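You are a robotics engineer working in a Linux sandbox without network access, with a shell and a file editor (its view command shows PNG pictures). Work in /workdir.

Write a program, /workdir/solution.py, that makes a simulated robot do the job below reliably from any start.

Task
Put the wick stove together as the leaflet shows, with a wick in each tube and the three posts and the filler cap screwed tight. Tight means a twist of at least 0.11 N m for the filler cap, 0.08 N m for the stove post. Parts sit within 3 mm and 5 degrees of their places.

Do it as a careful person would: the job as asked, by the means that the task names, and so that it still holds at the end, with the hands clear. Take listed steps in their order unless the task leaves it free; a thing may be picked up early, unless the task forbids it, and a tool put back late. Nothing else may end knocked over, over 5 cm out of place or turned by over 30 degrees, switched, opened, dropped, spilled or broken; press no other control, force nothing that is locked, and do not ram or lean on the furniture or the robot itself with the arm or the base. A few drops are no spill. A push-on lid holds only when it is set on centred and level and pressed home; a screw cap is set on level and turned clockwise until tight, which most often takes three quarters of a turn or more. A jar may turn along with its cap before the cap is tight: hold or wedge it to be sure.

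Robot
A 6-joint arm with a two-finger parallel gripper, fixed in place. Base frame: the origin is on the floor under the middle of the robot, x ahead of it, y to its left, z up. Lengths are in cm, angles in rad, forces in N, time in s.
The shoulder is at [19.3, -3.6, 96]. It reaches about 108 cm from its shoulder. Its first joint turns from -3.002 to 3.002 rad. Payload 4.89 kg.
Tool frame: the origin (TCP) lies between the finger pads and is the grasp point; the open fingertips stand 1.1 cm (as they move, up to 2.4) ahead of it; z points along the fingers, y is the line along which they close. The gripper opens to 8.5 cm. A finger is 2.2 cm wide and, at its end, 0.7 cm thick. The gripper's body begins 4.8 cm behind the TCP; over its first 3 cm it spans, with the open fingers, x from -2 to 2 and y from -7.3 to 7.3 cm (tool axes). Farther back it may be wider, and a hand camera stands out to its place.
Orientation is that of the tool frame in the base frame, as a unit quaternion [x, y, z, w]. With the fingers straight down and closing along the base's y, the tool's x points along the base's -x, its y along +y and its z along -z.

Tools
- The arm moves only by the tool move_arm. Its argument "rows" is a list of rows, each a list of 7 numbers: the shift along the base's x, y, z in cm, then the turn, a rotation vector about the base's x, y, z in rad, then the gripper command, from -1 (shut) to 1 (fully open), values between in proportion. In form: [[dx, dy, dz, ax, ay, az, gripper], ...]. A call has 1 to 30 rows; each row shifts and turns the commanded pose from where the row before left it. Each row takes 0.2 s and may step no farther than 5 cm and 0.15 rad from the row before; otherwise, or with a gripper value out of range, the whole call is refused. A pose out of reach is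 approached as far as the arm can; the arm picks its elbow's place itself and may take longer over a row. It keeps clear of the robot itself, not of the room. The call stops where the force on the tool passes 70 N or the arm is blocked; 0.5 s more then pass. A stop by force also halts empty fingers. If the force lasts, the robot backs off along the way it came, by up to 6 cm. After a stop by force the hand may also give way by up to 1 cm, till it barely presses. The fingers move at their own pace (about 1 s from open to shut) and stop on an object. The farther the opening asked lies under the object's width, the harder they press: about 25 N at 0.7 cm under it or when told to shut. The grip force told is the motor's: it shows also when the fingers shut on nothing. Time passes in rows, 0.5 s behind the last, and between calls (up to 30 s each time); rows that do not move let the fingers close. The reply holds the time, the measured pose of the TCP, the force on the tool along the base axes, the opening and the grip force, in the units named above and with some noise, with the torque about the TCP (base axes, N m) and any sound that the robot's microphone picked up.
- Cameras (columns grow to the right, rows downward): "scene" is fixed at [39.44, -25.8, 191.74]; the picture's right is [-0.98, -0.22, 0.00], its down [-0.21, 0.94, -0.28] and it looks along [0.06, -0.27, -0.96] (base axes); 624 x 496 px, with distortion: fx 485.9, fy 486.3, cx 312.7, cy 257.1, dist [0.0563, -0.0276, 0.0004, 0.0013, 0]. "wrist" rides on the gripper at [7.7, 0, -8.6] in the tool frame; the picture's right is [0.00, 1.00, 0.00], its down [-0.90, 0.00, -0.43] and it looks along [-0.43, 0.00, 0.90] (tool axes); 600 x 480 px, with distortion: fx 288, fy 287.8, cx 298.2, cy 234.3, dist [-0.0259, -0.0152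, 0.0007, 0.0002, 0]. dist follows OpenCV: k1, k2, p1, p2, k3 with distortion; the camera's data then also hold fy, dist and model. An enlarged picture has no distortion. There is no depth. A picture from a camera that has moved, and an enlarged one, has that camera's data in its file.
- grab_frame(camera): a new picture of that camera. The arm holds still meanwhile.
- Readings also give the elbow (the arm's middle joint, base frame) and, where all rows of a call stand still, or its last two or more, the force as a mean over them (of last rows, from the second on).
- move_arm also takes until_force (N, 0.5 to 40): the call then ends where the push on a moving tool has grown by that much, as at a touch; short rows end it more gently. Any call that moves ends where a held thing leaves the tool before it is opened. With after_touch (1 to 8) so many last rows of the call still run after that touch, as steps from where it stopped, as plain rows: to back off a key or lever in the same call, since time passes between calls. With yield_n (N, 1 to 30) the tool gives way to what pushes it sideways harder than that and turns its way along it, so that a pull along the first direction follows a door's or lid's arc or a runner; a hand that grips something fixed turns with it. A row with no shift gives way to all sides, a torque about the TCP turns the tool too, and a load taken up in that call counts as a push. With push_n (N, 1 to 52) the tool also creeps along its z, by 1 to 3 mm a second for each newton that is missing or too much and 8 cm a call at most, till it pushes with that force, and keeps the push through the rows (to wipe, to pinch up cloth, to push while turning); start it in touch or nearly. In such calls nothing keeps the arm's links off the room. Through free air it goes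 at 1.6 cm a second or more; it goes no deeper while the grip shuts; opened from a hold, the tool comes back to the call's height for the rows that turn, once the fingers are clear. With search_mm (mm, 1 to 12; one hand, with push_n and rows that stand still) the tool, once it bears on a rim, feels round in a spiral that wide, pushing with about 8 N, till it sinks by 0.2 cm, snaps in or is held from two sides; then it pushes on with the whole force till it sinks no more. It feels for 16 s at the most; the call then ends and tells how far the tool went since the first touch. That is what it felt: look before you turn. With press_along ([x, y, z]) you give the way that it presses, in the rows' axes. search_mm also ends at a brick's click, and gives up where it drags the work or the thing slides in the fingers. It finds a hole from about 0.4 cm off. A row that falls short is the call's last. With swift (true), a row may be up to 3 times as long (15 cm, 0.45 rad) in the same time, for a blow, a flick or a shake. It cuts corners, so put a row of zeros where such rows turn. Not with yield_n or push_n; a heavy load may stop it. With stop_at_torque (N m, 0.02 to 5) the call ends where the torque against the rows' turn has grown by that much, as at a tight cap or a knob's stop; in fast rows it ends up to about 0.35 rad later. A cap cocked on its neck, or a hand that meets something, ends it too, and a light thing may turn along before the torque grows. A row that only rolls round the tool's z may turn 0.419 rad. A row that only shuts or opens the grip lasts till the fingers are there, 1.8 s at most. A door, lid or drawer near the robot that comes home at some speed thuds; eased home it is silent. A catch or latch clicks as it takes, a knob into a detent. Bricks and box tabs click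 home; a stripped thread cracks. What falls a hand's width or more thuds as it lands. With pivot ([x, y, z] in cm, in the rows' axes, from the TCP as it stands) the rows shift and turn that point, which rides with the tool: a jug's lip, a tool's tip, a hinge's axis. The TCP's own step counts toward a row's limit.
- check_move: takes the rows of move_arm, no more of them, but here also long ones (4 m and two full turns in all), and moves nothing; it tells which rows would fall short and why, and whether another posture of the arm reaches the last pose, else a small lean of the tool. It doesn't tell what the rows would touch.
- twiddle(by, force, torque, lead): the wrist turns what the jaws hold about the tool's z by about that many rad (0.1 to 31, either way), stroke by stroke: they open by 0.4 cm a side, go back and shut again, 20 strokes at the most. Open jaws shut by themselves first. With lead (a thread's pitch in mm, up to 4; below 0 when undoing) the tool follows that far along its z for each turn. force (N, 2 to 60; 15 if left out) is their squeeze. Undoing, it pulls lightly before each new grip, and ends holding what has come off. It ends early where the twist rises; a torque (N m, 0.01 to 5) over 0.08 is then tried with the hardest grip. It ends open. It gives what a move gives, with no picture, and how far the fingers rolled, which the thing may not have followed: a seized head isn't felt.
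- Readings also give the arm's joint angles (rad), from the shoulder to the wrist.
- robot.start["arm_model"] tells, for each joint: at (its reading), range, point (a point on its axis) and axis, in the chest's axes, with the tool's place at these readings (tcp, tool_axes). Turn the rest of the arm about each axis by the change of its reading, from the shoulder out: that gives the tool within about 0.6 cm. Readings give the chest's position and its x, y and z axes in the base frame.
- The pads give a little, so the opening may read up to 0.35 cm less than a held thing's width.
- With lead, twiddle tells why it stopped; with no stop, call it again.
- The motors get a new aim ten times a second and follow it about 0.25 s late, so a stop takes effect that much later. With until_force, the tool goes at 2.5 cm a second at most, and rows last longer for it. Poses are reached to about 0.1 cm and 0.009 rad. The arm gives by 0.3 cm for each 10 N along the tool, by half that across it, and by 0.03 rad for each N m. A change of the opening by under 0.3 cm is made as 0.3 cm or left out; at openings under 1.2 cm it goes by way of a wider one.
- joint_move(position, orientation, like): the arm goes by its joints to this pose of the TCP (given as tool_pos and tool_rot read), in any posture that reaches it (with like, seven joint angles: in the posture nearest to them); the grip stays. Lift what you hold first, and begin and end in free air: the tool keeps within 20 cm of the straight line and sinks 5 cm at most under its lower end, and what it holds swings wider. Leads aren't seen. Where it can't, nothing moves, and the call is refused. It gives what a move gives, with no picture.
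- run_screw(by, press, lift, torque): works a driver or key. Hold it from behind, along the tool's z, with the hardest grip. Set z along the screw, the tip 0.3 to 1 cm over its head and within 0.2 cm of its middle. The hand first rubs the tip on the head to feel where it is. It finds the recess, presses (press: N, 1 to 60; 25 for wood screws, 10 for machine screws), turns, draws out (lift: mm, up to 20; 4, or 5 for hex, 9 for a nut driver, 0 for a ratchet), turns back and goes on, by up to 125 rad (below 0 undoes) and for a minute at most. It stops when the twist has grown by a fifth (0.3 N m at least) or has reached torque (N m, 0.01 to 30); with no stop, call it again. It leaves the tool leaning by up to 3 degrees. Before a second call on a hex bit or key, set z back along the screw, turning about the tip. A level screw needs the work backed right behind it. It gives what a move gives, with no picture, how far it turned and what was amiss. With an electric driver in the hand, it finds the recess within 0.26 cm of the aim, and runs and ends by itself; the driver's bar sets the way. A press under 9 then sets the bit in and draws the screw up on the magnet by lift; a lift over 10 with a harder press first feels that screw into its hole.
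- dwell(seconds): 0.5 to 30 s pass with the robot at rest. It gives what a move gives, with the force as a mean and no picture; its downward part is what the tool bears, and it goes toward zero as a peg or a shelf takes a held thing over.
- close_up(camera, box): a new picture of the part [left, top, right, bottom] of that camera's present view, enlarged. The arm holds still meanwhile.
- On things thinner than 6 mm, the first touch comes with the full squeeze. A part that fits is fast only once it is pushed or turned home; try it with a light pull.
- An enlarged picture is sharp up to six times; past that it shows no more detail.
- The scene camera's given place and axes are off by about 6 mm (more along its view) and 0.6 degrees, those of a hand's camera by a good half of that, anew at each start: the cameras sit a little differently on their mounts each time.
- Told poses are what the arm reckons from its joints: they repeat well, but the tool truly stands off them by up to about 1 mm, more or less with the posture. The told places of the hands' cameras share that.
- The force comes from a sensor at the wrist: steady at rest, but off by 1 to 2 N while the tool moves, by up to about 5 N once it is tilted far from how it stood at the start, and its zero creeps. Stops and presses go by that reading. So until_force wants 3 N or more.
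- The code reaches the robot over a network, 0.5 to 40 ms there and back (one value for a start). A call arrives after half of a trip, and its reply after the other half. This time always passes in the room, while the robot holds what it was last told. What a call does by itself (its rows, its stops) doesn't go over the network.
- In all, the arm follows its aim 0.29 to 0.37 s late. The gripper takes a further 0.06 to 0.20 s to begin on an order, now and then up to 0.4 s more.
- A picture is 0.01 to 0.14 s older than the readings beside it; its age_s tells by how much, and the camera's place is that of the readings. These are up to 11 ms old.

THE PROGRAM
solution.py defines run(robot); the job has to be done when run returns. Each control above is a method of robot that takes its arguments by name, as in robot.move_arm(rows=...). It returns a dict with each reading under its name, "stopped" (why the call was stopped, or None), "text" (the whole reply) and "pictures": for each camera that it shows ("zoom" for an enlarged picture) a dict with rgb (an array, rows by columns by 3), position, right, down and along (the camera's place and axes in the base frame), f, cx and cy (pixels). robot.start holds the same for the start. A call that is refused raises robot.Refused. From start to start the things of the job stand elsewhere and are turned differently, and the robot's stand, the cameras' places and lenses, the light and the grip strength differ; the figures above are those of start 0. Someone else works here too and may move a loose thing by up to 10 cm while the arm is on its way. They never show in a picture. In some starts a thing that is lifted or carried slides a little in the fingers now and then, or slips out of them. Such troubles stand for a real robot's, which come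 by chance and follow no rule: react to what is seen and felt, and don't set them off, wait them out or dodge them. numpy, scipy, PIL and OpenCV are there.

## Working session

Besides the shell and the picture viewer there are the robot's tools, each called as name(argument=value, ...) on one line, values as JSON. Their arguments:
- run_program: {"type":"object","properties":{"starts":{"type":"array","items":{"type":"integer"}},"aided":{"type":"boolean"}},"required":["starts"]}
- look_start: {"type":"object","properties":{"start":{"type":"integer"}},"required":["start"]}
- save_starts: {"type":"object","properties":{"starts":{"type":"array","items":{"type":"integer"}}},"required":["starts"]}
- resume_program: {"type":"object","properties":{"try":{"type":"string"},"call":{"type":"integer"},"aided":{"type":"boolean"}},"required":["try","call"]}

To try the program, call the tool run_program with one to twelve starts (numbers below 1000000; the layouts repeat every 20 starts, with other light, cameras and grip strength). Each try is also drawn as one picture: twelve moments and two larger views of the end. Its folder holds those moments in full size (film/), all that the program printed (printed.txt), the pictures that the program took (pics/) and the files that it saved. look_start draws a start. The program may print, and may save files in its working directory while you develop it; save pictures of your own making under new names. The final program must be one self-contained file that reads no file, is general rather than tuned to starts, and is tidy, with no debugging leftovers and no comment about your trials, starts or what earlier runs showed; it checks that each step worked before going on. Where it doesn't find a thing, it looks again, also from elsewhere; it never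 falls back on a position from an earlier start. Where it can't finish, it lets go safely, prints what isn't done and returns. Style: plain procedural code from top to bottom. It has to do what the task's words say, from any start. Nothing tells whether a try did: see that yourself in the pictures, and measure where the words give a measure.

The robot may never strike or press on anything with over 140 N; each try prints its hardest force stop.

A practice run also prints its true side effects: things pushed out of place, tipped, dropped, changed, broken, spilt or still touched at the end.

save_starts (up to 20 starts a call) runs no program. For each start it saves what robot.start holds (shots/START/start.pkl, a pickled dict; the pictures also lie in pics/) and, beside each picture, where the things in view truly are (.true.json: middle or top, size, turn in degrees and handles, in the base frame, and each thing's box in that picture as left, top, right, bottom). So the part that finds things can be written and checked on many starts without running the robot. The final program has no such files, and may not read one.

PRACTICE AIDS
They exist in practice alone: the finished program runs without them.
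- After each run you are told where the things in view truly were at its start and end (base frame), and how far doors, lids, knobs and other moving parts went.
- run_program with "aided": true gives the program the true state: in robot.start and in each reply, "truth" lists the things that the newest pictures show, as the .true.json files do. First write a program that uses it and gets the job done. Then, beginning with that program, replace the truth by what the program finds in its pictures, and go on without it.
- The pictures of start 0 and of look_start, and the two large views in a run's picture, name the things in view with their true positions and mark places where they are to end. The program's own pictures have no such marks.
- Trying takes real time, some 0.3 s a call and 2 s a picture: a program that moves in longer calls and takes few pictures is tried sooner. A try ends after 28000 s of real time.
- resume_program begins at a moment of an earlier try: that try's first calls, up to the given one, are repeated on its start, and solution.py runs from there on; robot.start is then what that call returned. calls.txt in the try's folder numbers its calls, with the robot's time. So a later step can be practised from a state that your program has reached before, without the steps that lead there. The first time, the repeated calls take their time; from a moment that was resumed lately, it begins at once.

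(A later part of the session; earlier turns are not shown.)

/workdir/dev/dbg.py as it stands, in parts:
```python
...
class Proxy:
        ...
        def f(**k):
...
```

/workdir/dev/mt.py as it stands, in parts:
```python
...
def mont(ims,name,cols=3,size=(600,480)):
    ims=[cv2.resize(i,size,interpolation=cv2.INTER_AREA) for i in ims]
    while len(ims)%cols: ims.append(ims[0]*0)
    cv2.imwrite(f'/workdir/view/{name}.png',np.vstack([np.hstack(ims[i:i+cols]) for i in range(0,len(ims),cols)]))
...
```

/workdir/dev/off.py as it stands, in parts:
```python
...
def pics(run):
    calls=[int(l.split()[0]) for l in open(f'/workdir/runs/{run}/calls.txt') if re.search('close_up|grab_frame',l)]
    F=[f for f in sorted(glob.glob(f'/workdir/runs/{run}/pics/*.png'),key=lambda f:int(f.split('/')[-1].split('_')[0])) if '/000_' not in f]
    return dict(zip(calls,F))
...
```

run_program(starts=[80,81,82,83,84,85,86,87,88,89,90,94])

```text
start 80: the program ran to its end; ended at 1149 s after 567 calls; force stops 0; side effects: none; picture: runs/068_start80/film.png
truly, at the start (base frame, cm): stove tank middle [46.3, -61.0, 77.6], turned -133.0 degrees; burner plate middle [60.8, -46.9, 74.4], turned -138.0 degrees; stiff wick middle [56.3, -29.4, 76.3], turned -142.0 degrees; stiff wick middle [53.4, -31.6, 76.3], turned -142.0 degrees; stiff wick middle [50.6, -33.8, 76.3], turned -142.0 degrees; stiff wick middle [47.7, -36.0, 76.3], turned -142.0 degrees; stiff wick middle [58.6, -32.4, 76.3], turned -142.0 degrees; stiff wick middle [55.8, -34.6, 76.3], turned -142.0 degrees; stiff wick middle [52.9, -36.8, 76.3], turned -142.0 degrees; stiff wick middle [50.1, -39.0, 76.3], turned -142.0 degrees; narrow chimney middle [64.5, -25.6, 76.5], turned -162.0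 degrees; middle chimney middle [31.8, -73.2, 77.4], turned -134.0 degrees; green jacket middle [29.6, -96.9, 78.3], turned -94.0 degrees; flame spreader middle [8.0, -85.4, 74.5], turned -5.0 degrees; pan ring middle [78.1, -38.5, 74.2], turned -115.0 degrees; filler cap middle [54.2, -84.0, 73.8], turned -68.0 degrees
truly, at the end (base frame, cm): stove tank middle [46.3, -61.1, 77.6], turned -134.0 degrees; burner plate middle [46.3, -61.1, 82.4], turned -88.0 degrees; stiff wick middle [44.9, -57.7, 81.8], turned 166.0 degrees; stiff wick middle [49.8, -62.5, 81.8], turned -164.0 degrees; stiff wick middle [44.9, -64.5, 81.8], turned -118.0 degrees; stiff wick middle [42.9, -59.7, 81.8], turned 150.0 degrees; narrow chimney middle [46.4, -61.2, 84.9], turned 170.0 degrees; middle chimney middle [46.3, -61.1, 85.8], turned -59.0 degrees; green jacket middle [46.4, -61.0, 86.7], turned -19.0 degrees; flame spreader middle [46.3, -61.1, 89.1], turned -3.0 degrees; pan ring middle [46.3, -61.1, 94.1], turned -134.0 degrees; filler cap middle [40.6, -55.5, 80.1], turned -33.0 degrees; stove post middle [48.3, -53.1, 86.7], turned -110.0 degrees; stove post middle [52.2, -66.8, 86.7], turned 137.0 degrees; stove post middle [38.4, -63.3, 86.7], turned 1.0 degrees

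start 81: the program ran to its end; ended at 1196 s after 586 calls; force stops 0; side effects: none; picture: runs/068_start81/film.png
truly, at the start (base frame, cm): stove tank middle [58.4, -54.0, 77.6], turned -136.0 degrees; burner plate middle [76.8, -42.1, 74.4], turned -136.0 degrees; stiff wick middle [69.4, -26.6, 76.3], turned -132.0 degrees; stiff wick middle [67.0, -29.3, 76.3], turned -132.0 degrees; stiff wick middle [64.6, -32.0, 76.3], turned -132.0 degrees; stiff wick middle [62.1, -34.6, 76.3], turned -132.0 degrees; stiff wick middle [72.2, -29.2, 76.3], turned -132.0 degrees; stiff wick middle [69.8, -31.8, 76.3], turned -132.0 degrees; stiff wick middle [67.4, -34.5, 76.3], turned -132.0 degrees; stiff wick middle [65.0, -37.2, 76.3], turned -132.0 degrees; narrow chimney middle [77.5, -18.1, 76.5], turned 171.0 degrees; middle chimney middle [48.9, -71.6, 77.4], turned -141.0 degrees; green jacket middle [71.0, -81.5, 78.3], turned 85.0 degrees; flame spreader middle [26.6, -76.0, 74.5], turned -77.0 degrees; pan ring middle [93.0, -30.3, 74.2], turned -119.0 degrees; filler cap middle [34.3, -55.9, 73.8], turned 76.0 degrees
truly, at the end (base frame, cm): stove tank middle [58.2, -54.1, 77.6], turned -138.0 degrees; burner plate middle [58.3, -54.2, 82.4], turned -93.0 degrees; stiff wick middle [57.0, -50.7, 81.8], turned 177.0 degrees; stiff wick middle [59.5, -57.6, 81.8], turned -121.0 degrees; narrow chimney middle [58.3, -54.2, 84.9], turned 77.0 degrees; middle chimney middle [58.2, -54.1, 85.8], turned -54.0 degrees; green jacket middle [58.2, -54.2, 86.7], turned 9.0 degrees; flame spreader middle [58.3, -54.2, 89.1], turned -110.0 degrees; pan ring middle [58.2, -54.2, 94.1], turned -138.0 degrees; filler cap middle [52.8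, -48.2, 80.1], turned 94.0 degrees; stove post middle [60.7, -46.3, 86.7], turned 151.0 degrees; stove post middle [63.7, -60.2, 86.7], turned -162.0 degrees; stove post middle [50.2, -55.8, 86.7], turned 15.0 degrees; post block middle [38.7, -63.4, 74.4], turned -140.0 degrees

start 82: the program ran to its end; ended at 1210 s after 567 calls; force stops 0; side effects: none; picture: runs/068_start82/film.png
truly, at the start (base frame, cm): stove tank middle [57.3, -50.7, 77.6], turned -141.0 degrees; burner plate middle [78.7, -43.6, 74.4], turned -142.0 degrees; stiff wick middle [67.2, -20.4, 76.3], turned -133.0 degrees; stiff wick middle [64.7, -23.0, 76.3], turned -133.0 degrees; stiff wick middle [62.3, -25.6, 76.3], turned -133.0 degrees; stiff wick middle [59.8, -28.3, 76.3], turned -133.0 degrees; stiff wick middle [70.0, -23.0, 76.3], turned -133.0 degrees; stiff wick middle [67.5, -25.6, 76.3], turned -133.0 degrees; stiff wick middle [65.0, -28.2, 76.3], turned -133.0 degrees; stiff wick middle [62.6, -30.9, 76.3], turned -133.0 degrees; narrow chimney middle [80.5, -10.7, 76.5], turned -70.0 degrees; middle chimney middle [47.4, -66.0, 77.4], turned -132.0 degrees; green jacket middle [43.2, -79.6, 78.3], turned 44.0 degrees; flame spreader middle [25.0, -78.7, 74.5], turned -124.0 degrees; pan ring middle [88.7, -27.9, 74.2], turned -115.0 degrees; filler cap middle [36.9, -44.4, 73.8], turned -64.0 degrees
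truly, at the end (base frame, cm): stove tank middle [57.3, -50.7, 77.6], turned -141.0 degrees; burner plate middle [57.3, -50.7, 82.4], turned 84.0 degrees; stiff wick middle [59.0, -47.5, 81.8], turned 174.0 degrees; stiff wick middle [60.6, -52.5, 81.8], turned -170.0 degrees; stiff wick middle [54.0, -48.9, 81.8], turned -50.0 degrees; narrow chimney middle [57.3, -50.7, 84.9], turned -76.0 degrees; middle chimney middle [57.3, -50.6, 85.8], turned -167.0 degrees; green jacket middle [57.3, -50.7, 86.7], turned 127.0 degrees; flame spreader middle [57.3, -50.8, 89.1], turned 169.0 degrees; pan ring middle [57.3, -50.7, 94.1], turned -141.0 degrees; filler cap middle [52.2, -44.5, 80.1], turned 10.0 degrees; stove post middle [60.2, -43.0, 86.7], turned 166.0 degrees; stove post middle [62.5, -57.0, 86.7], turned 76.0 degrees; stove post middle [49.2, -52.0, 86.7], turned -50.0 degrees

start 83: the program ran to its end; ended at 1119 s after 579 calls; force stops 0; side effects: none; picture: runs/068_start83/film.png
truly, at the start (base frame, cm): stove tank middle [45.8, -55.2, 77.6], turned -141.0 degrees; burner plate middle [67.6, -47.2, 74.4], turned -125.0 degrees; stiff wick middle [59.1, -29.2, 76.3], turned -132.0 degrees; stiff wick middle [56.7, -31.9, 76.3], turned -132.0 degrees; stiff wick middle [54.3, -34.5, 76.3], turned -132.0 degrees; stiff wick middle [51.8, -37.2, 76.3], turned -132.0 degrees; stiff wick middle [61.9, -31.8, 76.3], turned -132.0 degrees; stiff wick middle [59.5, -34.4, 76.3], turned -132.0 degrees; stiff wick middle [57.1, -37.1, 76.3], turned -132.0 degrees; stiff wick middle [54.6, -39.8, 76.3], turned -132.0 degrees; narrow chimney middle [65.0, -24.0, 76.5], turned -43.0 degrees; middle chimney middle [57.7, -78.9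, 77.4], turned -117.0 degrees; green jacket middle [19.4, -84.5, 78.3], turned 14.0 degrees; flame spreader middle [6.8, -77.1, 74.5], turned -63.0 degrees; pan ring middle [82.1, -33.4, 74.2], turned -125.0 degrees; filler cap middle [35.3, -71.5, 73.8], turned -18.0 degrees
truly, at the end (base frame, cm): stove tank middle [45.7, -55.2, 77.6], turned -140.0 degrees; burner plate middle [45.6, -55.1, 82.4], turned 175.0 degrees; stiff wick middle [44.6, -51.7, 81.8], turned -155.0 degrees; stiff wick middle [49.0, -56.9, 81.8], turned 99.0 degrees; stiff wick middle [42.5, -53.4, 81.8], turned -95.0 degrees; narrow chimney middle [45.7, -55.0, 84.9], turned -138.0 degrees; middle chimney middle [45.6, -55.0, 85.8], turned -32.0 degrees; green jacket middle [45.7, -55.1, 86.7], turned -21.0 degrees; flame spreader middle [45.7, -55.1, 89.1], turned 81.0 degrees; pan ring middle [45.8, -55.2, 94.1], turned -140.0 degrees; filler cap middle [40.6, -49.1, 80.1], turned 45.0 degrees; stove post middle [48.5, -47.5, 86.7], turned 119.0 degrees; stove post middle [51.0, -61.5, 86.7], turned 56.0 degrees; stove post middle [37.6, -56.6, 86.7], turned -20.0 degrees

start 84: the program ran to its end; ended at 1242 s after 576 calls; force stops 0; side effects: none; picture: runs/068_start84/film.png
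truly, at the start (base frame, cm): stove tank middle [56.0, -55.8, 77.6], turned -133.0 degrees; burner plate middle [73.8, -45.3, 74.4], turned -120.0 degrees; stiff wick middle [67.0, -25.5, 76.3], turned -139.0 degrees; stiff wick middle [64.3, -27.8, 76.3], turned -139.0 degrees; stiff wick middle [61.6, -30.2, 76.3], turned -139.0 degrees; stiff wick middle [58.9, -32.6, 76.3], turned -139.0 degrees; stiff wick middle [69.5, -28.3, 76.3], turned -139.0 degrees; stiff wick middle [66.8, -30.7, 76.3], turned -139.0 degrees; stiff wick middle [64.1, -33.1, 76.3], turned -139.0 degrees; stiff wick middle [61.4, -35.4, 76.3], turned -139.0 degrees; narrow chimney middle [76.5, -23.7, 76.5], turned 43.0 degrees; middle chimney middle [45.4, -72.5, 77.4], turned -134.0 degrees; green jacket middle [36.2, -90.9, 78.3], turned 168.0 degrees; flame spreader middle [24.1, -77.1, 74.5], turned 74.0 degrees; pan ring middle [91.0, -33.5, 74.2], turned -122.0 degrees; filler cap middle [34.2, -55.1, 73.8], turned 3.0 degrees
truly, at the end (base frame, cm): stove tank middle [55.9, -55.8, 77.6], turned -133.0 degrees; burner plate middle [55.9, -55.7, 82.4], turned -44.0 degrees; stiff wick middle [54.4, -52.5, 81.8], turned -73.0 degrees; stiff wick middle [57.5, -59.2, 81.8], turned 167.0 degrees; narrow chimney middle [55.8, -55.6, 84.9], turned -60.0 degrees; middle chimney middle [55.9, -55.6, 85.8], turned -147.0 degrees; green jacket middle [55.8, -55.7, 86.7], turned -70.0 degrees; flame spreader middle [55.8, -55.6, 89.1], turned 46.0 degrees; pan ring middle [55.9, -55.8, 94.1], turned -133.0 degrees; filler cap middle [50.1, -50.3, 80.1], turned 100.0 degrees; stove post middle [57.8, -47.8, 86.7], turned 108.0 degrees; stove post middle [61.9, -61.4, 86.7], turned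 157.0 degrees; stove post middle [48.1, -58.2, 86.7], turned -28.0 degrees

start 85: the program ran to its end; ended at 1240 s after 578 calls; force stops 0; side effects: none; picture: runs/068_start85/film.png
truly, at the start (base frame, cm): stove tank middle [50.9, -57.1, 77.6], turned -134.0 degrees; burner plate middle [69.7, -50.0, 74.4], turned -136.0 degrees; stiff wick middle [58.6, -26.4, 76.3], turned -126.0 degrees; stiff wick middle [56.5, -29.3, 76.3], turned -126.0 degrees; stiff wick middle [54.4, -32.2, 76.3], turned -126.0 degrees; stiff wick middle [52.3, -35.1, 76.3], turned -126.0 degrees; stiff wick middle [61.7, -28.6, 76.3], turned -126.0 degrees; stiff wick middle [59.6, -31.5, 76.3], turned -126.0 degrees; stiff wick middle [57.5, -34.4, 76.3], turned -126.0 degrees; stiff wick middle [55.3, -37.4, 76.3], turned -126.0 degrees; narrow chimney middle [69.1, -19.4, 76.5], turned 102.0 degrees; middle chimney middle [37.5, -70.7, 77.4], turned -135.0 degrees; green jacket middle [44.0, -84.4, 78.3], turned -26.0 degrees; flame spreader middle [17.2, -79.3, 74.5], turned -108.0 degrees; pan ring middle [81.9, -31.7, 74.2], turned -126.0 degrees; filler cap middle [7.8, -75.8, 73.8], turned -36.0 degrees
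truly, at the end (base frame, cm): stove tank middle [51.0, -57.0, 77.6], turned -134.0 degrees; burner plate middle [51.1, -57.1, 82.4], turned -89.0 degrees; stiff wick middle [49.5, -53.6, 81.8], turned 76.0 degrees; stiff wick middle [52.4, -60.4, 81.8], turned -179.0 degrees; stiff wick middle [47.6, -55.6, 81.8], turned -103.0 degrees; narrow chimney middle [51.1, -57.0, 84.9], turned -3.0 degrees; middle chimney middle [51.0, -57.0, 85.8], turned -105.0 degrees; green jacket middle [51.1, -57.0, 86.7], turned -101.0 degrees; flame spreader middle [51.0, -57.0, 89.1], turned 152.0 degrees; pan ring middle [50.9, -56.9, 94.1], turned -134.0 degrees; filler cap middle [45.2, -51.4, 80.1], turned -14.0 degrees; stove post middle [53.0, -49.1, 86.7], turned -133.0 degrees; stove post middle [56.8, -62.8, 86.7], turned 140.0 degrees; stove post middle [43.1, -59.2, 86.7], turned -11.0 degrees

start 86: the program ran to its end; ended at 1184 s after 565 calls; force stops 0; side effects: none; picture: runs/068_start86/film.png
truly, at the start (base frame, cm): stove tank middle [48.5, -57.9, 77.6], turned -128.0 degrees; burner plate middle [64.8, -46.1, 74.4], turned -136.0 degrees; stiff wick middle [59.8, -27.4, 76.3], turned -140.0 degrees; stiff wick middle [57.1, -29.7, 76.3], turned -140.0 degrees; stiff wick middle [54.3, -32.1, 76.3], turned -140.0 degrees; stiff wick middle [51.6, -34.4, 76.3], turned -140.0 degrees; stiff wick middle [62.3, -30.3, 76.3], turned -140.0 degrees; stiff wick middle [59.5, -32.6, 76.3], turned -140.0 degrees; stiff wick middle [56.8, -35.0, 76.3], turned -140.0 degrees; stiff wick middle [54.0, -37.3, 76.3], turned -140.0 degrees; narrow chimney middle [64.4, -21.5, 76.5], turned -143.0 degrees; middle chimney middle [33.8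, -71.3, 77.4], turned 18.0 degrees; green jacket middle [21.3, -86.6, 78.3], turned -109.0 degrees; flame spreader middle [56.7, -75.2, 74.5], turned -151.0 degrees; pan ring middle [81.6, -35.0, 74.2], turned -115.0 degrees; filler cap middle [16.9, -64.0, 73.8], turned 66.0 degrees
truly, at the end (base frame, cm): stove tank middle [48.5, -58.0, 77.6], turned -130.0 degrees; burner plate middle [48.6, -58.1, 82.4], turned -84.0 degrees; stiff wick middle [46.7, -54.8, 81.8], turned 95.0 degrees; stiff wick middle [52.1, -59.1, 81.8], turned -160.0 degrees; stiff wick middle [44.9, -56.9, 81.8], turned 81.0 degrees; narrow chimney middle [48.6, -58.1, 84.9], turned -78.0 degrees; middle chimney middle [48.5, -58.0, 85.8], turned 98.0 degrees; green jacket middle [48.6, -58.1, 86.7], turned -148.0 degrees; flame spreader middle [48.6, -58.0, 89.1], turned 110.0 degrees; pan ring middle [48.5, -58.1, 94.1], turned -130.0 degrees; filler cap middle [42.3, -52.9, 80.1], turned -42.0 degrees; stove post middle [49.8, -49.9, 86.7], turned -152.0 degrees; stove post middle [54.8, -63.2, 86.7], turned 117.0 degrees; stove post middle [40.8, -60.9, 86.7], turned -32.0 degrees

start 87: the program ran to its end; ended at 860 s after 543 calls; force stops 0; side effects: none; picture: runs/068_start87/film.png
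truly, at the start (base frame, cm): stove tank middle [59.9, -54.4, 77.6], turned -137.0 degrees; burner plate middle [80.8, -46.0, 74.4], turned -125.0 degrees; stiff wick middle [71.0, -22.9, 76.3], turned -137.0 degrees; stiff wick middle [68.3, -25.3, 76.3], turned -137.0 degrees; stiff wick middle [65.7, -27.8, 76.3], turned -137.0 degrees; stiff wick middle [63.1, -30.2, 76.3], turned -137.0 degrees; stiff wick middle [73.6, -25.7, 76.3], turned -137.0 degrees; stiff wick middle [70.9, -28.1, 76.3], turned -137.0 degrees; stiff wick middle [68.3, -30.6, 76.3], turned -137.0 degrees; stiff wick middle [65.6, -33.0, 76.3], turned -137.0 degrees; narrow chimney middle [79.7, -13.4, 76.5], turned 50.0 degrees; middle chimney middle [49.8, -72.5, 77.4], turned -107.0 degrees; green jacket middle [36.0, -82.8, 78.3], turned -50.0 degrees; flame spreader middle [22.3, -76.3, 74.5], turned 117.0 degrees; pan ring middle [94.6, -28.0, 74.2], turned -28.0 degrees; filler cap middle [70.5, -71.8, 73.8], turned -58.0 degrees
truly, at the end (base frame, cm): stove tank middle [59.9, -54.4, 77.6], turned -137.0 degrees; burner plate middle [59.9, -54.4, 82.4], turned 178.0 degrees; stiff wick middle [71.0, -22.9, 76.3], turned -137.0 degrees; stiff wick middle [68.3, -25.3, 76.3], turned -137.0 degrees; stiff wick middle [61.2, -57.9, 81.8], turned 179.0 degrees; stiff wick middle [56.4, -55.6, 81.8], turned 74.0 degrees; stiff wick middle [73.6, -25.7, 76.3], turned -137.0 degrees; stiff wick middle [67.0, -42.0, 75.8], turned -152.0 degrees; stiff wick middle [58.4, -57.7, 81.8], turned 132.0 degrees; stiff wick middle [56.6, -52.8, 81.8], turned -47.0 degrees; narrow chimney middle [79.7, -13.4, 76.5], turned 50.0 degrees; middle chimney middle [49.8, -72.5, 77.4], turned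 -107.0 degrees; green jacket middle [36.0, -82.8, 78.3], turned -50.0 degrees; flame spreader middle [22.3, -76.3, 74.5], turned 117.0 degrees; pan ring middle [94.6, -28.0, 74.2], turned -28.0 degrees; filler cap middle [54.5, -48.5, 80.1], turned -43.0 degrees
[224] the wick has slipped out of the fingers
[252] the wick is not to be seen
[281] the wick is not to be seen
[310] the wick is not to be seen
[339] the wick is not to be seen
[368] the wick is not to be seen
[397] the wick is not to be seen
[426] the wick is not to be seen
[455] the wick is not to be seen
[484] the wick is not to be seen
[513] the wick is not to be seen
[542] the wick is not to be seen
Stopped: the wick is not to be seen. Not fitted: wick, wick, wick, wick, narrow chimney, flame spreader, middle chimney, green jacket, post, post, post, pan ring.

start 88: the program ran to its end; ended at 1151 s after 574 calls; force stops 0; side effects: none; picture: runs/068_start88/film.png
truly, at the start (base frame, cm): stove tank middle [52.2, -52.0, 77.6], turned -138.0 degrees; burner plate middle [73.3, -44.9, 74.4], turned -131.0 degrees; narrow chimney middle [74.5, -14.5, 76.5], turned -135.0 degrees; middle chimney middle [42.7, -74.1, 77.4], turned 142.0 degrees; green jacket middle [36.9, -91.6, 78.3], turned -148.0 degrees; flame spreader middle [18.0, -74.1, 74.5], turned 118.0 degrees; pan ring middle [87.1, -29.2, 74.2], turned -123.0 degrees; filler cap middle [21.7, -61.3, 73.8], turned -140.0 degrees; stove post middle [32.3, -60.2, 80.9], turned -138.0 degrees; stove post middle [28.6, -63.6, 80.9], turned -138.0 degrees; stove post middle [25.0, -66.9, 80.9], turned -138.0 degrees; post block middle [28.6, -63.6, 74.4], turned -138.0 degrees; grooved post middle [3.0, -85.3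, 83.2], turned -135.0 degrees; grooved post middle [-0.6, -89.0, 83.2], turned -135.0 degrees; door panel middle [17.9, -96.7, 80.7], turned -45.0 degrees
truly, at the end (base frame, cm): stove tank middle [52.2, -51.9, 77.6], turned -138.0 degrees; burner plate middle [52.3, -52.0, 82.4], turned 177.0 degrees; stiff wick middle [50.9, -48.4, 81.8], turned -121.0 degrees; stiff wick middle [53.5, -55.4, 81.8], turned 133.0 degrees; narrow chimney middle [52.3, -52.0, 84.9], turned -124.0 degrees; middle chimney middle [52.2, -51.9, 85.8], turned 79.0 degrees; green jacket middle [52.2, -52.0, 86.7], turned -77.0 degrees; flame spreader middle [52.4, -52.0, 89.1], turned 115.0 degrees; pan ring middle [52.2, -51.9, 94.1], turned -138.0 degrees; filler cap middle [46.8, -46.0, 80.1], turned -95.0 degrees; stove post middle [54.7, -44.1, 86.7], turned 171.0 degrees; stove post middle [57.7, -58.0, 86.7], turned 109.0 degrees; stove post middle [44.2, -53.7, 86.7], turned -56.0 degrees

start 89: the program ran to its end; ended at 1140 s after 556 calls; force stops 0; side effects: none; picture: runs/068_start89/film.png
truly, at the start (base frame, cm): stove tank middle [58.8, -58.6, 77.6], turned -132.0 degrees; burner plate middle [80.2, -46.9, 74.4], turned -128.0 degrees; stiff wick middle [73.1, -32.0, 76.3], turned -143.0 degrees; stiff wick middle [70.3, -34.2, 76.3], turned -143.0 degrees; stiff wick middle [67.4, -36.4, 76.3], turned -143.0 degrees; stiff wick middle [64.5, -38.6, 76.3], turned -143.0 degrees; stiff wick middle [75.4, -35.0, 76.3], turned -143.0 degrees; stiff wick middle [72.6, -37.2, 76.3], turned -143.0 degrees; stiff wick middle [69.7, -39.4, 76.3], turned -143.0 degrees; stiff wick middle [66.8, -41.6, 76.3], turned -143.0 degrees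; narrow chimney middle [78.4, -24.4, 76.5], turned 145.0 degrees; middle chimney middle [44.3, -73.9, 77.4], turned -150.0 degrees; green jacket middle [39.4, -93.4, 78.3], turned -103.0 degrees; flame spreader middle [26.5, -83.9, 74.5], turned -132.0 degrees; pan ring middle [94.2, -33.4, 74.2], turned -41.0 degrees; filler cap middle [33.8, -61.8, 73.8], turned 39.0 degrees
truly, at the end (base frame, cm): stove tank middle [58.8, -58.5, 77.6], turned -132.0 degrees; burner plate middle [58.9, -58.6, 82.4], turned -87.0 degrees; stiff wick middle [57.3, -55.2, 81.8], turned -57.0 degrees; stiff wick middle [62.1, -56.9, 81.8], turned 77.0 degrees; stiff wick middle [62.3, -59.8, 81.8], turned -118.0 degrees; stiff wick middle [55.3, -57.3, 81.8], turned -132.0 degrees; narrow chimney middle [58.9, -58.7, 84.9], turned 43.0 degrees; middle chimney middle [58.9, -58.5, 85.8], turned -131.0 degrees; green jacket middle [58.9, -58.6, 86.7], turned -10.0 degrees; flame spreader middle [58.9, -58.7, 89.1], turned -129.0 degrees; pan ring middle [58.8, -58.6, 94.1], turned -133.0 degrees; filler cap middle [52.9, -53.2, 80.1], turned 102.0 degrees; stove post middle [60.5, -50.5, 86.7], turned 131.0 degrees; stove post middle [64.9, -64.0, 86.7], turned -51.0 degrees; stove post middle [51.0, -61.1, 86.7], turned -21.0 degrees; wick block middle [70.0, -36.8, 74.3], turned -143.0 degrees

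start 90: the program ran to its end; ended at 1211 s after 570 calls; force stops 0; side effects: none; picture: runs/068_start90/film.png
truly, at the start (base frame, cm): stove tank middle [52.7, -55.0, 77.6], turned -128.0 degrees; burner plate middle [69.7, -42.7, 74.4], turned -149.0 degrees; stiff wick middle [60.9, -25.3, 76.3], turned -130.0 degrees; stiff wick middle [58.6, -28.1, 76.3], turned -130.0 degrees; stiff wick middle [56.2, -30.8, 76.3], turned -130.0 degrees; stiff wick middle [53.9, -33.6, 76.3], turned -130.0 degrees; stiff wick middle [63.8, -27.8, 76.3], turned -130.0 degrees; stiff wick middle [61.5, -30.5, 76.3], turned -130.0 degrees; stiff wick middle [59.1, -33.3, 76.3], turned -130.0 degrees; stiff wick middle [56.8, -36.0, 76.3], turned -130.0 degrees; narrow chimney middle [73.7, -15.5, 76.5], turned 95.0 degrees; middle chimney middle [51.6, -83.2, 77.4], turned -155.0 degrees; green jacket middle [25.6, -89.1, 78.3], turned -50.0 degrees; flame spreader middle [14.5, -75.8, 74.5], turned 137.0 degrees; pan ring middle [86.2, -30.8, 74.2], turned -119.0 degrees; filler cap middle [48.4, -72.2, 73.8], turned -9.0 degrees
truly, at the end (base frame, cm): stove tank middle [52.6, -54.9, 77.6], turned -129.0 degrees; burner plate middle [52.7, -55.0, 82.4], turned -83.0 degrees; stiff wick middle [50.9, -51.7, 81.8], turned 36.0 degrees; stiff wick middle [56.2, -55.9, 81.8], turned -129.0 degrees; stiff wick middle [49.0, -53.9, 81.8], turned -98.0 degrees; narrow chimney middle [52.7, -55.0, 84.9], turned -3.0 degrees; middle chimney middle [52.6, -54.9, 85.8], turned 137.0 degrees; green jacket middle [52.7, -54.9, 86.7], turned -59.0 degrees; flame spreader middle [52.6, -55.0, 89.1], turned 129.0 degrees; pan ring middle [52.7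, -54.9, 94.1], turned -128.0 degrees; filler cap middle [46.4, -49.9, 80.1], turned -44.0 degrees; stove post middle [53.8, -46.8, 86.7], turned 165.0 degrees; stove post middle [59.0, -60.0, 86.7], turned 116.0 degrees; stove post middle [45.0, -57.9, 86.7], turned -38.0 degrees

start 94: the program ran to its end; ended at 1144 s after 581 calls; force stops 0; side effects: none; picture: runs/068_start94/film.png
truly, at the start (base frame, cm): stove tank middle [40.6, -49.6, 77.6], turned -138.0 degrees; burner plate middle [61.6, -40.2, 74.4], turned 60.0 degrees; stiff wick middle [49.3, -21.8, 76.3], turned -133.0 degrees; stiff wick middle [46.8, -24.4, 76.3], turned -133.0 degrees; stiff wick middle [44.4, -27.1, 76.3], turned -133.0 degrees; stiff wick middle [41.9, -29.7, 76.3], turned -133.0 degrees; stiff wick middle [52.1, -24.4, 76.3], turned -133.0 degrees; stiff wick middle [49.6, -27.0, 76.3], turned -133.0 degrees; stiff wick middle [47.2, -29.7, 76.3], turned -133.0 degrees; stiff wick middle [44.7, -32.3, 76.3], turned -133.0 degrees; narrow chimney middle [62.2, -12.2, 76.5], turned -29.0 degrees; middle chimney middle [29.0, -68.1, 77.4], turned -107.0 degrees; green jacket middle [40.4, -78.5, 78.3], turned 29.0 degrees; flame spreader middle [5.0, -73.3, 74.5], turned -33.0 degrees; pan ring middle [74.6, -22.5, 74.2], turned -40.0 degrees; filler cap middle [11.9, -56.7, 73.8], turned 47.0 degrees
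truly, at the end (base frame, cm): stove tank middle [40.1, -49.7, 77.6], turned -142.0 degrees; burner plate middle [40.0, -49.7, 82.4], turned 39.0 degrees; stiff wick middle [39.1, -46.2, 81.8], turned -113.0 degrees; stiff wick middle [41.1, -53.3, 81.8], turned -88.0 degrees; stiff wick middle [36.8, -47.9, 81.8], turned -111.0 degrees; narrow chimney middle [39.9, -49.7, 84.9], turned -110.0 degrees; middle chimney middle [39.9, -49.7, 85.8], turned -70.0 degrees; green jacket middle [40.0, -49.6, 86.7], turned 22.0 degrees; flame spreader middle [39.9, -49.7, 89.1], turned -58.0 degrees; pan ring middle [40.1, -49.7, 94.1], turned -22.0 degrees; filler cap middle [35.1, -43.4, 80.1], turned 15.0 degrees; stove post middle [43.1, -42.1, 86.7], turned 167.0 degrees; stove post middle [45.2, -56.1, 86.7], turned 61.0 degrees; stove post middle [32.0, -50.9, 86.7], turned -30.0 degrees; post block middle [18.5, -58.2, 74.4], turned -134.0 degrees
```

```bash
cd /workdir; python3 dev/sm.py 068 6 | cut -c1-260; grep -n "^\[2[12][0-9]\]" runs/068_start87/log.txt | cut -c1-330 | head -40
```

```text
== 068_start80 ['[567] END t 1149 real 1516']
 twiddle 12.27T 18.62T 15.88 2.269T 17.97 0.698T
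 ins cap0:0.63 plat0:-0.01 chim0:0.02 spre0:-0.01 chim0:0.05 jack0:0.08 post0:0.30 post0:1.17 post1:1.18 post2:0.27 post0:0.29 ring0:0.06
  [33] PLAN_GRASP filler cap [ 53.682 -83.612  75.858] lean 0.30 roll 0.41
  [91] PLAN_GRASP wick [ 49.914 -39.112  80.052] lean 0.10 roll 1.61
  [393] PLAN_GRASP green jacket [ 24.429 -99.195  83.689] lean 0.60 roll 0.47
  [495]#225 track tank q0.50 n164 d[0.03 0.06 0.  ] r[ 0.    0.   -0.01]
== 068_start81 ['[586] END t 1196 real 1520']
 twiddle 11.79T 18.51T 18.67 0.017T 17.10 1.431T
 ins cap0:0.59 plat0:-0.01 chim0:-0.01 spre0:-0.00 chim0:0.09 jack0:0.06 post0:1.18 post1:0.32 post0:0.30 post0:0.31 ring0:0.15
  [67]#48 track tank q0.98 n562 d[-0.17 -0.17  0.01] r[ 0.    0.   -0.04]
  [82] IDENTIFY burner plate False
  [89] IDENTIFY burner plate (array([ 78.151, -50.674,  72.892]), np.float64(0.0))
  [114] PLAN_GRASP wick [ 64.702 -37.159  80.116] lean 0.10 roll 0.82
  [337] PLAN_GRASP narrow chimney [ 77.327 -18.062  79.354] lean 0.10 roll 0.43
  [423] PLAN_GRASP green jacket [ 73.337 -76.235  83.753] lean 0.60 roll 0.46
== 068_start82 ['[567] END t 1210 real 1583']
 twiddle 12.42T 19.02 3.334T 20.00 1.292T 17.27 1.536T
 ins cap0:0.62 plat0:-0.01 chim0:-0.01 spre0:0.01 chim0:0.09 jack0:0.09 post0:0.34 post0:0.29 post0:0.32 ring0:0.10
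  [538] PLAN_GRASP pan ring [ 94.371 -23.951  75.392] lean 0.10 roll -0.55
== 068_start83 ['[579] END t 1119 real 1451']
 twiddle 12.16T 18.67T 18.76T 17.27 1.449T
 ins cap0:0.71 plat0:-0.04 chim0:-0.01 spre0:0.01 chim0:0.11 jack0:0.05 post0:0.30 post0:0.28 post0:1.22 post1:0.34 ring0:0.11
  [376] PLAN_GRASP middle chimney [ 52.879 -78.772  82.221] lean 0.10 roll -0.39
== 068_start84 ['[576] END t 1242 real 1563']
 twiddle 12.07T 18.71T 17.97 0.663T 17.27 1.361T
 ins cap0:0.63 plat0:-0.03 chim0:-0.01 spre0:0.01 chim0:0.09 jack0:0.14 post0:0.31 post0:0.29 post0:0.29 ring0:0.14
  [328] IDENTIFY narrow chimney (array([ 81.652, -19.422,  72.814]), np.float64(0.0))
  [330] IDENTIFY narrow chimney False
  [337] IDENTIFY narrow chimney (array([ 82.95 , -19.764,  72.814]), np.float64(0.0))
  [424] PLAN_GRASP green jacket [ 30.429 -90.624  83.646] lean 0.20 roll -0.12
  [485] PLAN_GRASP post [ 34.791 -64.771  86.64 ] lean 0.10 roll 1.33
  [505]#268 track tank q0.00 n9 d[0. 0. 0.] r[0. 0. 0.]
== 068_start85 ['[578] END t 1240 real 1572']
 twiddle 12.27T 18.60T 15.70 2.234T 17.45 3.159T
 ins cap0:0.62 plat0:-0.02 chim0:0.02 spre0:0.01 chim0:0.11 jack0:0.02 post0:0.36 post0:0.30 post0:0.30 ring0:0.08
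  [360] IDENTIFY flame spreader (array([  7.883, -82.639,  72.847]), np.float64(0.0))
== 068_start86 ['[565] END t 1184 real 1485']
 twiddle 12.25T 18.72T 15.88 2.217T 17.10 1.379T
 ins cap0:0.59 plat0:-0.04 chim0:0.01 spre0:0.04 chim0:0.07 jack0:0.01 post0:0.36 post0:0.30 post0:0.29 ring0:0.12
  [42] PLAN_GRASP filler cap [ 16.739 -64.13   75.803] lean 0.10 roll 1.35
  [346] PLAN_GRASP flame spreader [ 56.462 -75.274  77.015] lean 0.10 roll 0.34
== 068_start87 ['[543] END t 860 real 900']
 twiddle 11.79T
 ins cap0:0.62 plat0:-0.01
  [36] PLAN_GRASP filler cap [ 69.811 -71.646  75.869] lean 0.30 roll 0.46
  [224]   move_arm {} 15 z 94.64 F [0.4, 0.4, 0.7] T [-0.06, 0.05, 0.01] w 0.0 heard: thud stopped in row 11: the held thing left the tool; the commanded pose is now the measured one
  [224] TROUBLE the wick has slipped out of the fingers
  [231] IDENTIFY wick False
  [237] IDENTIFY wick False
  [245] IDENTIFY wick False
== 068_start88 ['[574] END t 1152 real 1483']
 twiddle 12.13T 18.25T 15.70 2.251T 17.97 0.681T
 ins cap0:0.65 plat0:-0.02 chim0:0.03 spre0:-0.03 chim0:0.04 jack0:0.06 post0:1.10 post1:0.28 post0:0.26 post0:0.29 ring0:0.09
  [41] PLAN_GRASP filler cap [ 21.287 -60.747  75.843] lean 0.20 roll 0.75
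  [348] PLAN_GRASP flame spreader [ 17.84  -73.632  76.981] lean 0.10 roll -0.24
  [406] PLAN_GRASP green jacket [ 31.44  -93.838  83.761] lean 0.40 roll 0.40
== 068_start89 ['[556] END t 1140 real 1472']
 twiddle 12.14T 18.78T 18.85 0.017T 17.27 1.623T
 ins cap0:0.64 plat0:-0.04 chim0:0.03 spre0:-0.02 chim0:0.06 jack0:0.00 post0:0.33 post0:0.37 post0:0.34 ring0:0.12
  [34] PLAN_GRASP filler cap [ 33.381 -61.584  75.85 ] lean 0.20 roll 0.31
  [120] PLAN_GRASP wick [ 64.244 -38.691  80.092] lean 0.10 roll 1.17
  [317] PLAN_GRASP narrow chimney [ 78.209 -24.534  79.33 ] lean 0.10 roll 0.24
  [401] PLAN_GRASP green jacket [ 33.687 -94.631  83.768] lean 0.40 roll 0.11
  [465] PLAN_GRASP post [ 35.659 -68.266  86.767] lean 0.20 roll -0.49
  [482]#214 track tank q0.00 n0 d[0. 0. 0.] r[0. 0. 0.]
== 068_start90 ['[570] END t 1211 real 1579']
 twiddle 12.51T 19.54 0.017T 15.88 2.251T 17.62 3.159T
 ins cap0:0.58 plat0:0.01 chim0:-0.02 spre0:-0.02 chim0:0.09 jack0:0.01 post0:0.33 post0:1.18 post1:0.30 post0:0.33 ring0:0.08
  [178] PLAN_GRASP wick [ 56.21  -30.716  80.071] lean 0.10 roll -0.97
  [316] PLAN_GRASP narrow chimney [ 73.593 -15.534  79.309] lean 0.10 roll 0.68
  [372] PLAN_GRASP middle chimney [ 55.131 -80.689  82.229] lean 0.20 roll 0.12
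  [406] PLAN_GRASP green jacket [ 30.832 -90.228  83.679] lean 0.20 roll -0.39
  [418]#189 check green jacket q0.75 n249 d[-0.07 -0.2  -0.05] r[ 0.01  0.   -0.02]
  [423]#190 check green jacket q0.35 n254 d[-0.41  0.06  0.17] r[-0.01 -0.04 -0.01]
== 068_start94 ['[581] END t 1144 real 1492']
 twiddle 12.11T 18.51T 18.76T 17.80 0.698T
 ins cap0:0.56 plat0:-0.02 chim0:-0.01 spre0:-0.00 chim0:0.06 jack0:0.02 post0:0.30 post0:0.27 post0:0.28 ring0:0.09
  [41] PLAN_GRASP filler cap [ 11.655 -56.482  75.78 ] lean 0.20 roll 0.66
  [55]#47 check filler cap q0.76 n75 d[-0.04 -0.   -0.23] r[ 0.   -0.03 -0.  ]
  [73]#54 track tank q0.37 n446 d[-0.13  0.05  0.01] r[ 0.    0.   -0.03]
181:[210]   fit#107 sits_right wick q=0.94 n=48 [ 61.069 -57.892  79.023] d [0.    0.    0.179] [0. 0. 0.] tilt 0.000
182:[210]   fit#108 sits_right wick q=0.92 n=48 [ 61.067 -57.888  79.023] d [-0.001  0.004  0.   ] [-0.001  0.001  0.   ] tilt 0.002
183:[210]   fit#109 sits_right wick q=0.94 n=48 [ 61.069 -57.892  79.023] d [0.    0.    0.215] [0. 0. 0.] tilt 0.000
184:[210]   fit#110 sits_right wick q=0.92 n=48 [ 61.067 -57.888  79.023] d [-0.001  0.004  0.   ] [-0.001  0.001 -0.   ] tilt 0.002
185:[210] SITS_RIGHT wick True [0. 0. 0.]
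186:[210] STATE s14 call 210 t 370 real 435
187:[210] STEP 14 wick
188:[210] PLAN_GRASP wick [ 70.875 -28.19   79.965] lean 0.00 roll 1.35
189:[213]   move_arm {'until_force': 15} 4 z 87.13 F [0.5, 0.0, 0.6] T [-0.01, 0.07, 0.01] w 2.04 
190:[214]   fit#111 fit_standing wick block q=0.90 n=419 [ 68.213 -27.98   72.839] d [-0.051  0.035  0.   ] [ 0.  0. -0.] tilt 0.000
191:[216]   move_arm {'until_force': 6} 9 z 80.03 F [0.9, 0.1, 0.5] T [-0.02, 0.12, 0.01] w 2.04 
192:[221]   move_arm {'until_force': 8} 9 z 84.00 F [0.8, 0.2, -0.2] T [-0.04, 0.11, -0.01] w 0.71 
193:[222]   fit#112 check_hold wick q=0.97 n=63 [ 70.799 -28.148  77.288] d [ 0.014 -0.091 -0.002] [0.017 0.001 0.   ] tilt 0.018
194:[224]   move_arm {} 15 z 94.64 F [0.4, 0.4, 0.7] T [-0.06, 0.05, 0.01] w 0.0 heard: thud stopped in row 11: the held thing left the tool; the commanded pose is now the measured one
195:[224] TROUBLE the wick has slipped out of the fingers
```

View /workdir/runs/068_start87/film.png

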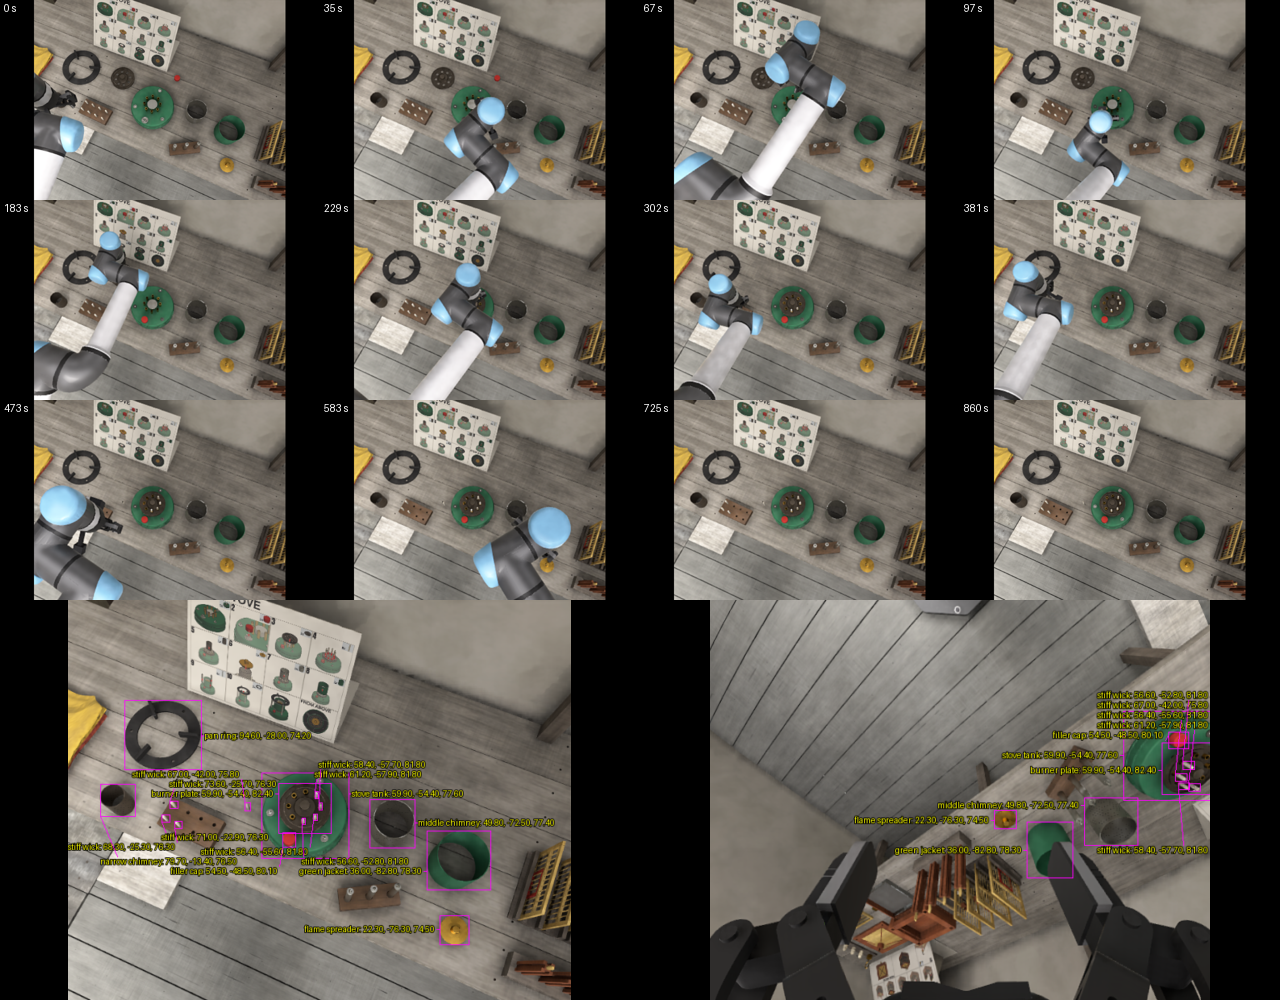

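```bash
cd /workdir; ls runs/068_start87/pics | grep png | awk -F_ '$1>223 && $1<240' | tr '\n' ' '; cat dev/mt.py dev/off.py dev/t22.py; python3 dev/mt.py a 2 runs/068_start87/pics/22[5-9]_wrist.png runs/068_start87/pics/23[0-1]_wrist.png
```

```text
225_zoom.png 226_zoom.png 229_zoom.png 230_zoom.png 233_zoom.png 237_zoom.png 238_zoom.png import cv2,numpy as np,sys
def mont(ims,name,cols=3,size=(600,480)):
    ims=[cv2.resize(i,size,interpolation=cv2.INTER_AREA) for i in ims]
    while len(ims)%cols: ims.append(ims[0]*0)
    cv2.imwrite(f'/workdir/view/{name}.png',np.vstack([np.hstack(ims[i:i+cols]) for i in range(0,len(ims),cols)]))
if __name__=='__main__':
    mont([cv2.imread(f) for f in sys.argv[3:]],sys.argv[1],int(sys.argv[2]))
"""offline helpers: exec after building the parts"""
import numpy as np
import json,glob,pickle,re,sys,os
def build(extra=''):
    G={}
    src=''.join(open(f'/workdir/dev/{n}.py').read() for n in 'p1_arm p2_vision p3_parts p4_find p5_look p6_hand p7_steps'.split())
    exec(src+extra,G); return G
def state(G,run,tag,done=None):
    from types import SimpleNamespace as NS
    G['bench'].pieces[:]=[]; steps=G['lay_out'](); B=G['bench']; arm=G['arm']
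    idx=[[k for k,p in enumerate(B.pieces) if p is s][0] for s in steps]; K={p.kind.name:p.kind for p in B.pieces}
    S=pickle.load(open(f'/workdir/runs/{run}/state_{tag}.pkl','rb'))
    B.overviews=pickle.load(open(f'/workdir/runs/{run}/over.pkl','rb')); vars(B).update(S['bench']); vars(arm).update(S['arm'])
    B.pieces[:]=[NS(**{'blocked':[],'facing':(np.eye(3),np.pi),'doubts':[],'home':None,**p,'lost':None,'kind':K[p['kind']]}) for p in S['P']]
    for p in B.pieces: p.on=None if p.on is None else arm if p.on=='arm' else B.pieces[p.on]
    B.tank=B.pieces[0]
    for i in idx[:done or 0]: p=B.pieces[i]; p.on,p.pose=B.tank,p.seat
    return S['n']
def view(G,f,width=8.5):
    import cv2,numpy as np
    P=json.load(open(f[:-4]+'.json')); P['rgb']=cv2.imread(f)[...,::-1]; arm=G['arm']
    class R:
        def grab_frame(s,**k): return {'pictures':{'wrist':P}}
        def close_up(s,**k): return {'pictures':{'zoom':P}}
    arm.robot=R(); arm.reply['width']=width
    return G['look'](None if 'wrist' in f else np.array([[50.,-50,75]]))
def pics(run):
    calls=[int(l.split()[0]) for l in open(f'/workdir/runs/{run}/calls.txt') if re.search('close_up|grab_frame',l)]
    F=[f for f in sorted(glob.glob(f'/workdir/runs/{run}/pics/*.png'),key=lambda f:int(f.split('/')[-1].split('_')[0])) if '/000_' not in f]
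    return dict(zip(calls,F))
def overlay(G,v,form,pose,label=''):
    import cv2,numpy as np
    im=(v.rgb[...,::-1]*1.25).clip(0,255).astype(np.uint8).copy(); P,_=G['outline'](v,form,pose)
    if len(P):
        for u in G['project'](v,G['carry'](pose,P)): cv2.circle(im,tuple(int(x) for x in np.round(u*16)),14,(255,0,255),-1,cv2.LINE_AA,4)
    cv2.putText(im,label,(5,20),0,.65,(0,255,255),2); return im
from off import *
G=build(); globals().update({k:v for k,v in G.items() if k not in('view','state')})
state(G,'058_start69','survey',10); n=bench.pieces[7]; n.on,n.pose=None,None
n.lost=np.array([76,-28,bench.height]); W=[f for c,f in pics('056_start69').items() if 'wrist' in f and c>360]
import time
for grp in (W[3:6],W[0:3],W[7:10],W[10:13]):
    V=[view(G,f) for f in grp]; t=time.time(); a=(bench.middle,70) if grp[0][-13:-10] in('407','427') else (n.lost,24)
    print([f[-13:-10] for f in grp],'  stand',[(p[0][:2].round(0).tolist(),round(m,2)) for p,m in standing_places(n,V,*a)])
    L=sorted(lying_places(n,V,*a),key=lambda x:-x[1]); print('  lying',len(L),[(middle_of(n,p).round(1).tolist(),round(np.degrees(bearing(p[1][:,2]))),round(m,2)) for p,m in L[:5]],round(time.time()-t))
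    if L[0][1]>2:
        n.pose=L[0][0]
        try: h=plan_grasp(n); print(h[0],h[1][:,2])
        except Trouble as e: print(e)
        n.pose=None[ WARN:0@0.009] global loadsave.cpp:275 findDecoder imread_('runs/068_start87/pics/22[5-9]_wrist.png'): can't open/read file: check file path/integrity
[ WARN:0@0.009] global loadsave.cpp:275 findDecoder imread_('runs/068_start87/pics/23[0-1]_wrist.png'): can't open/read file: check file path/integrity
Traceback (most recent call last):
  File "/workdir/dev/mt.py", line 7, in <module>
    mont([cv2.imread(f) for f in sys.argv[3:]],sys.argv[1],int(sys.argv[2]))
    ~~~~^^^^^^^^^^^^^^^^^^^^^^^^^^^^^^^^^^^^^^^^^^^^^^^^^^^^^^^^^^^^^^^^^^^^
  File "/workdir/dev/mt.py", line 3, in mont
    ims=[cv2.resize(i,size,interpolation=cv2.INTER_AREA) for i in ims]
         ~~~~~~~~~~^^^^^^^^^^^^^^^^^^^^^^^^^^^^^^^^^^^^^
cv2.error: OpenCV(4.12.0) /io/opencv/modules/imgproc/src/resize.cpp:4208: error: (-215:Assertion failed) !ssize.empty() in function 'resize'
```

View /workdir/view/a.png

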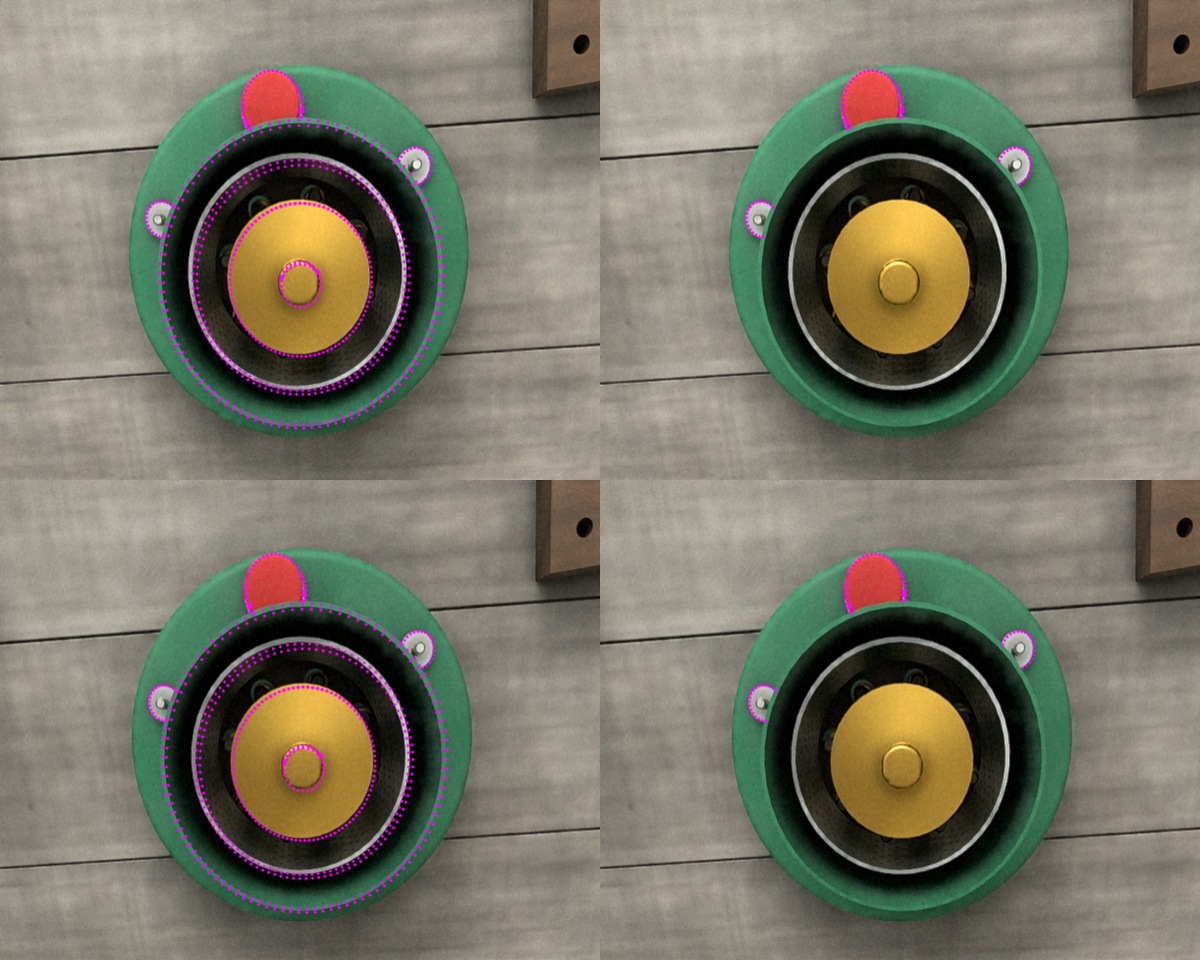

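```bash
cd /workdir/dev; python3 - <<'E'
from off import *
import cv2
from mt import mont
P=pics('068_start87'); print({c:f.split('/')[-1] for c,f in P.items() if 220<c<246})
mont([cv2.imread(f) for c,f in P.items() if 224<c<238][:4],'a',2)
E
```

```text
{222: '251_zoom.png', 227: '256_wrist.png', 229: '259_wrist.png', 231: '261_wrist.png', 233: '263_wrist.png', 235: '265_wrist.png', 237: '267_wrist.png', 239: '269_wrist.png', 241: '271_wrist.png', 243: '273_wrist.png', 245: '276_wrist.png'}
```

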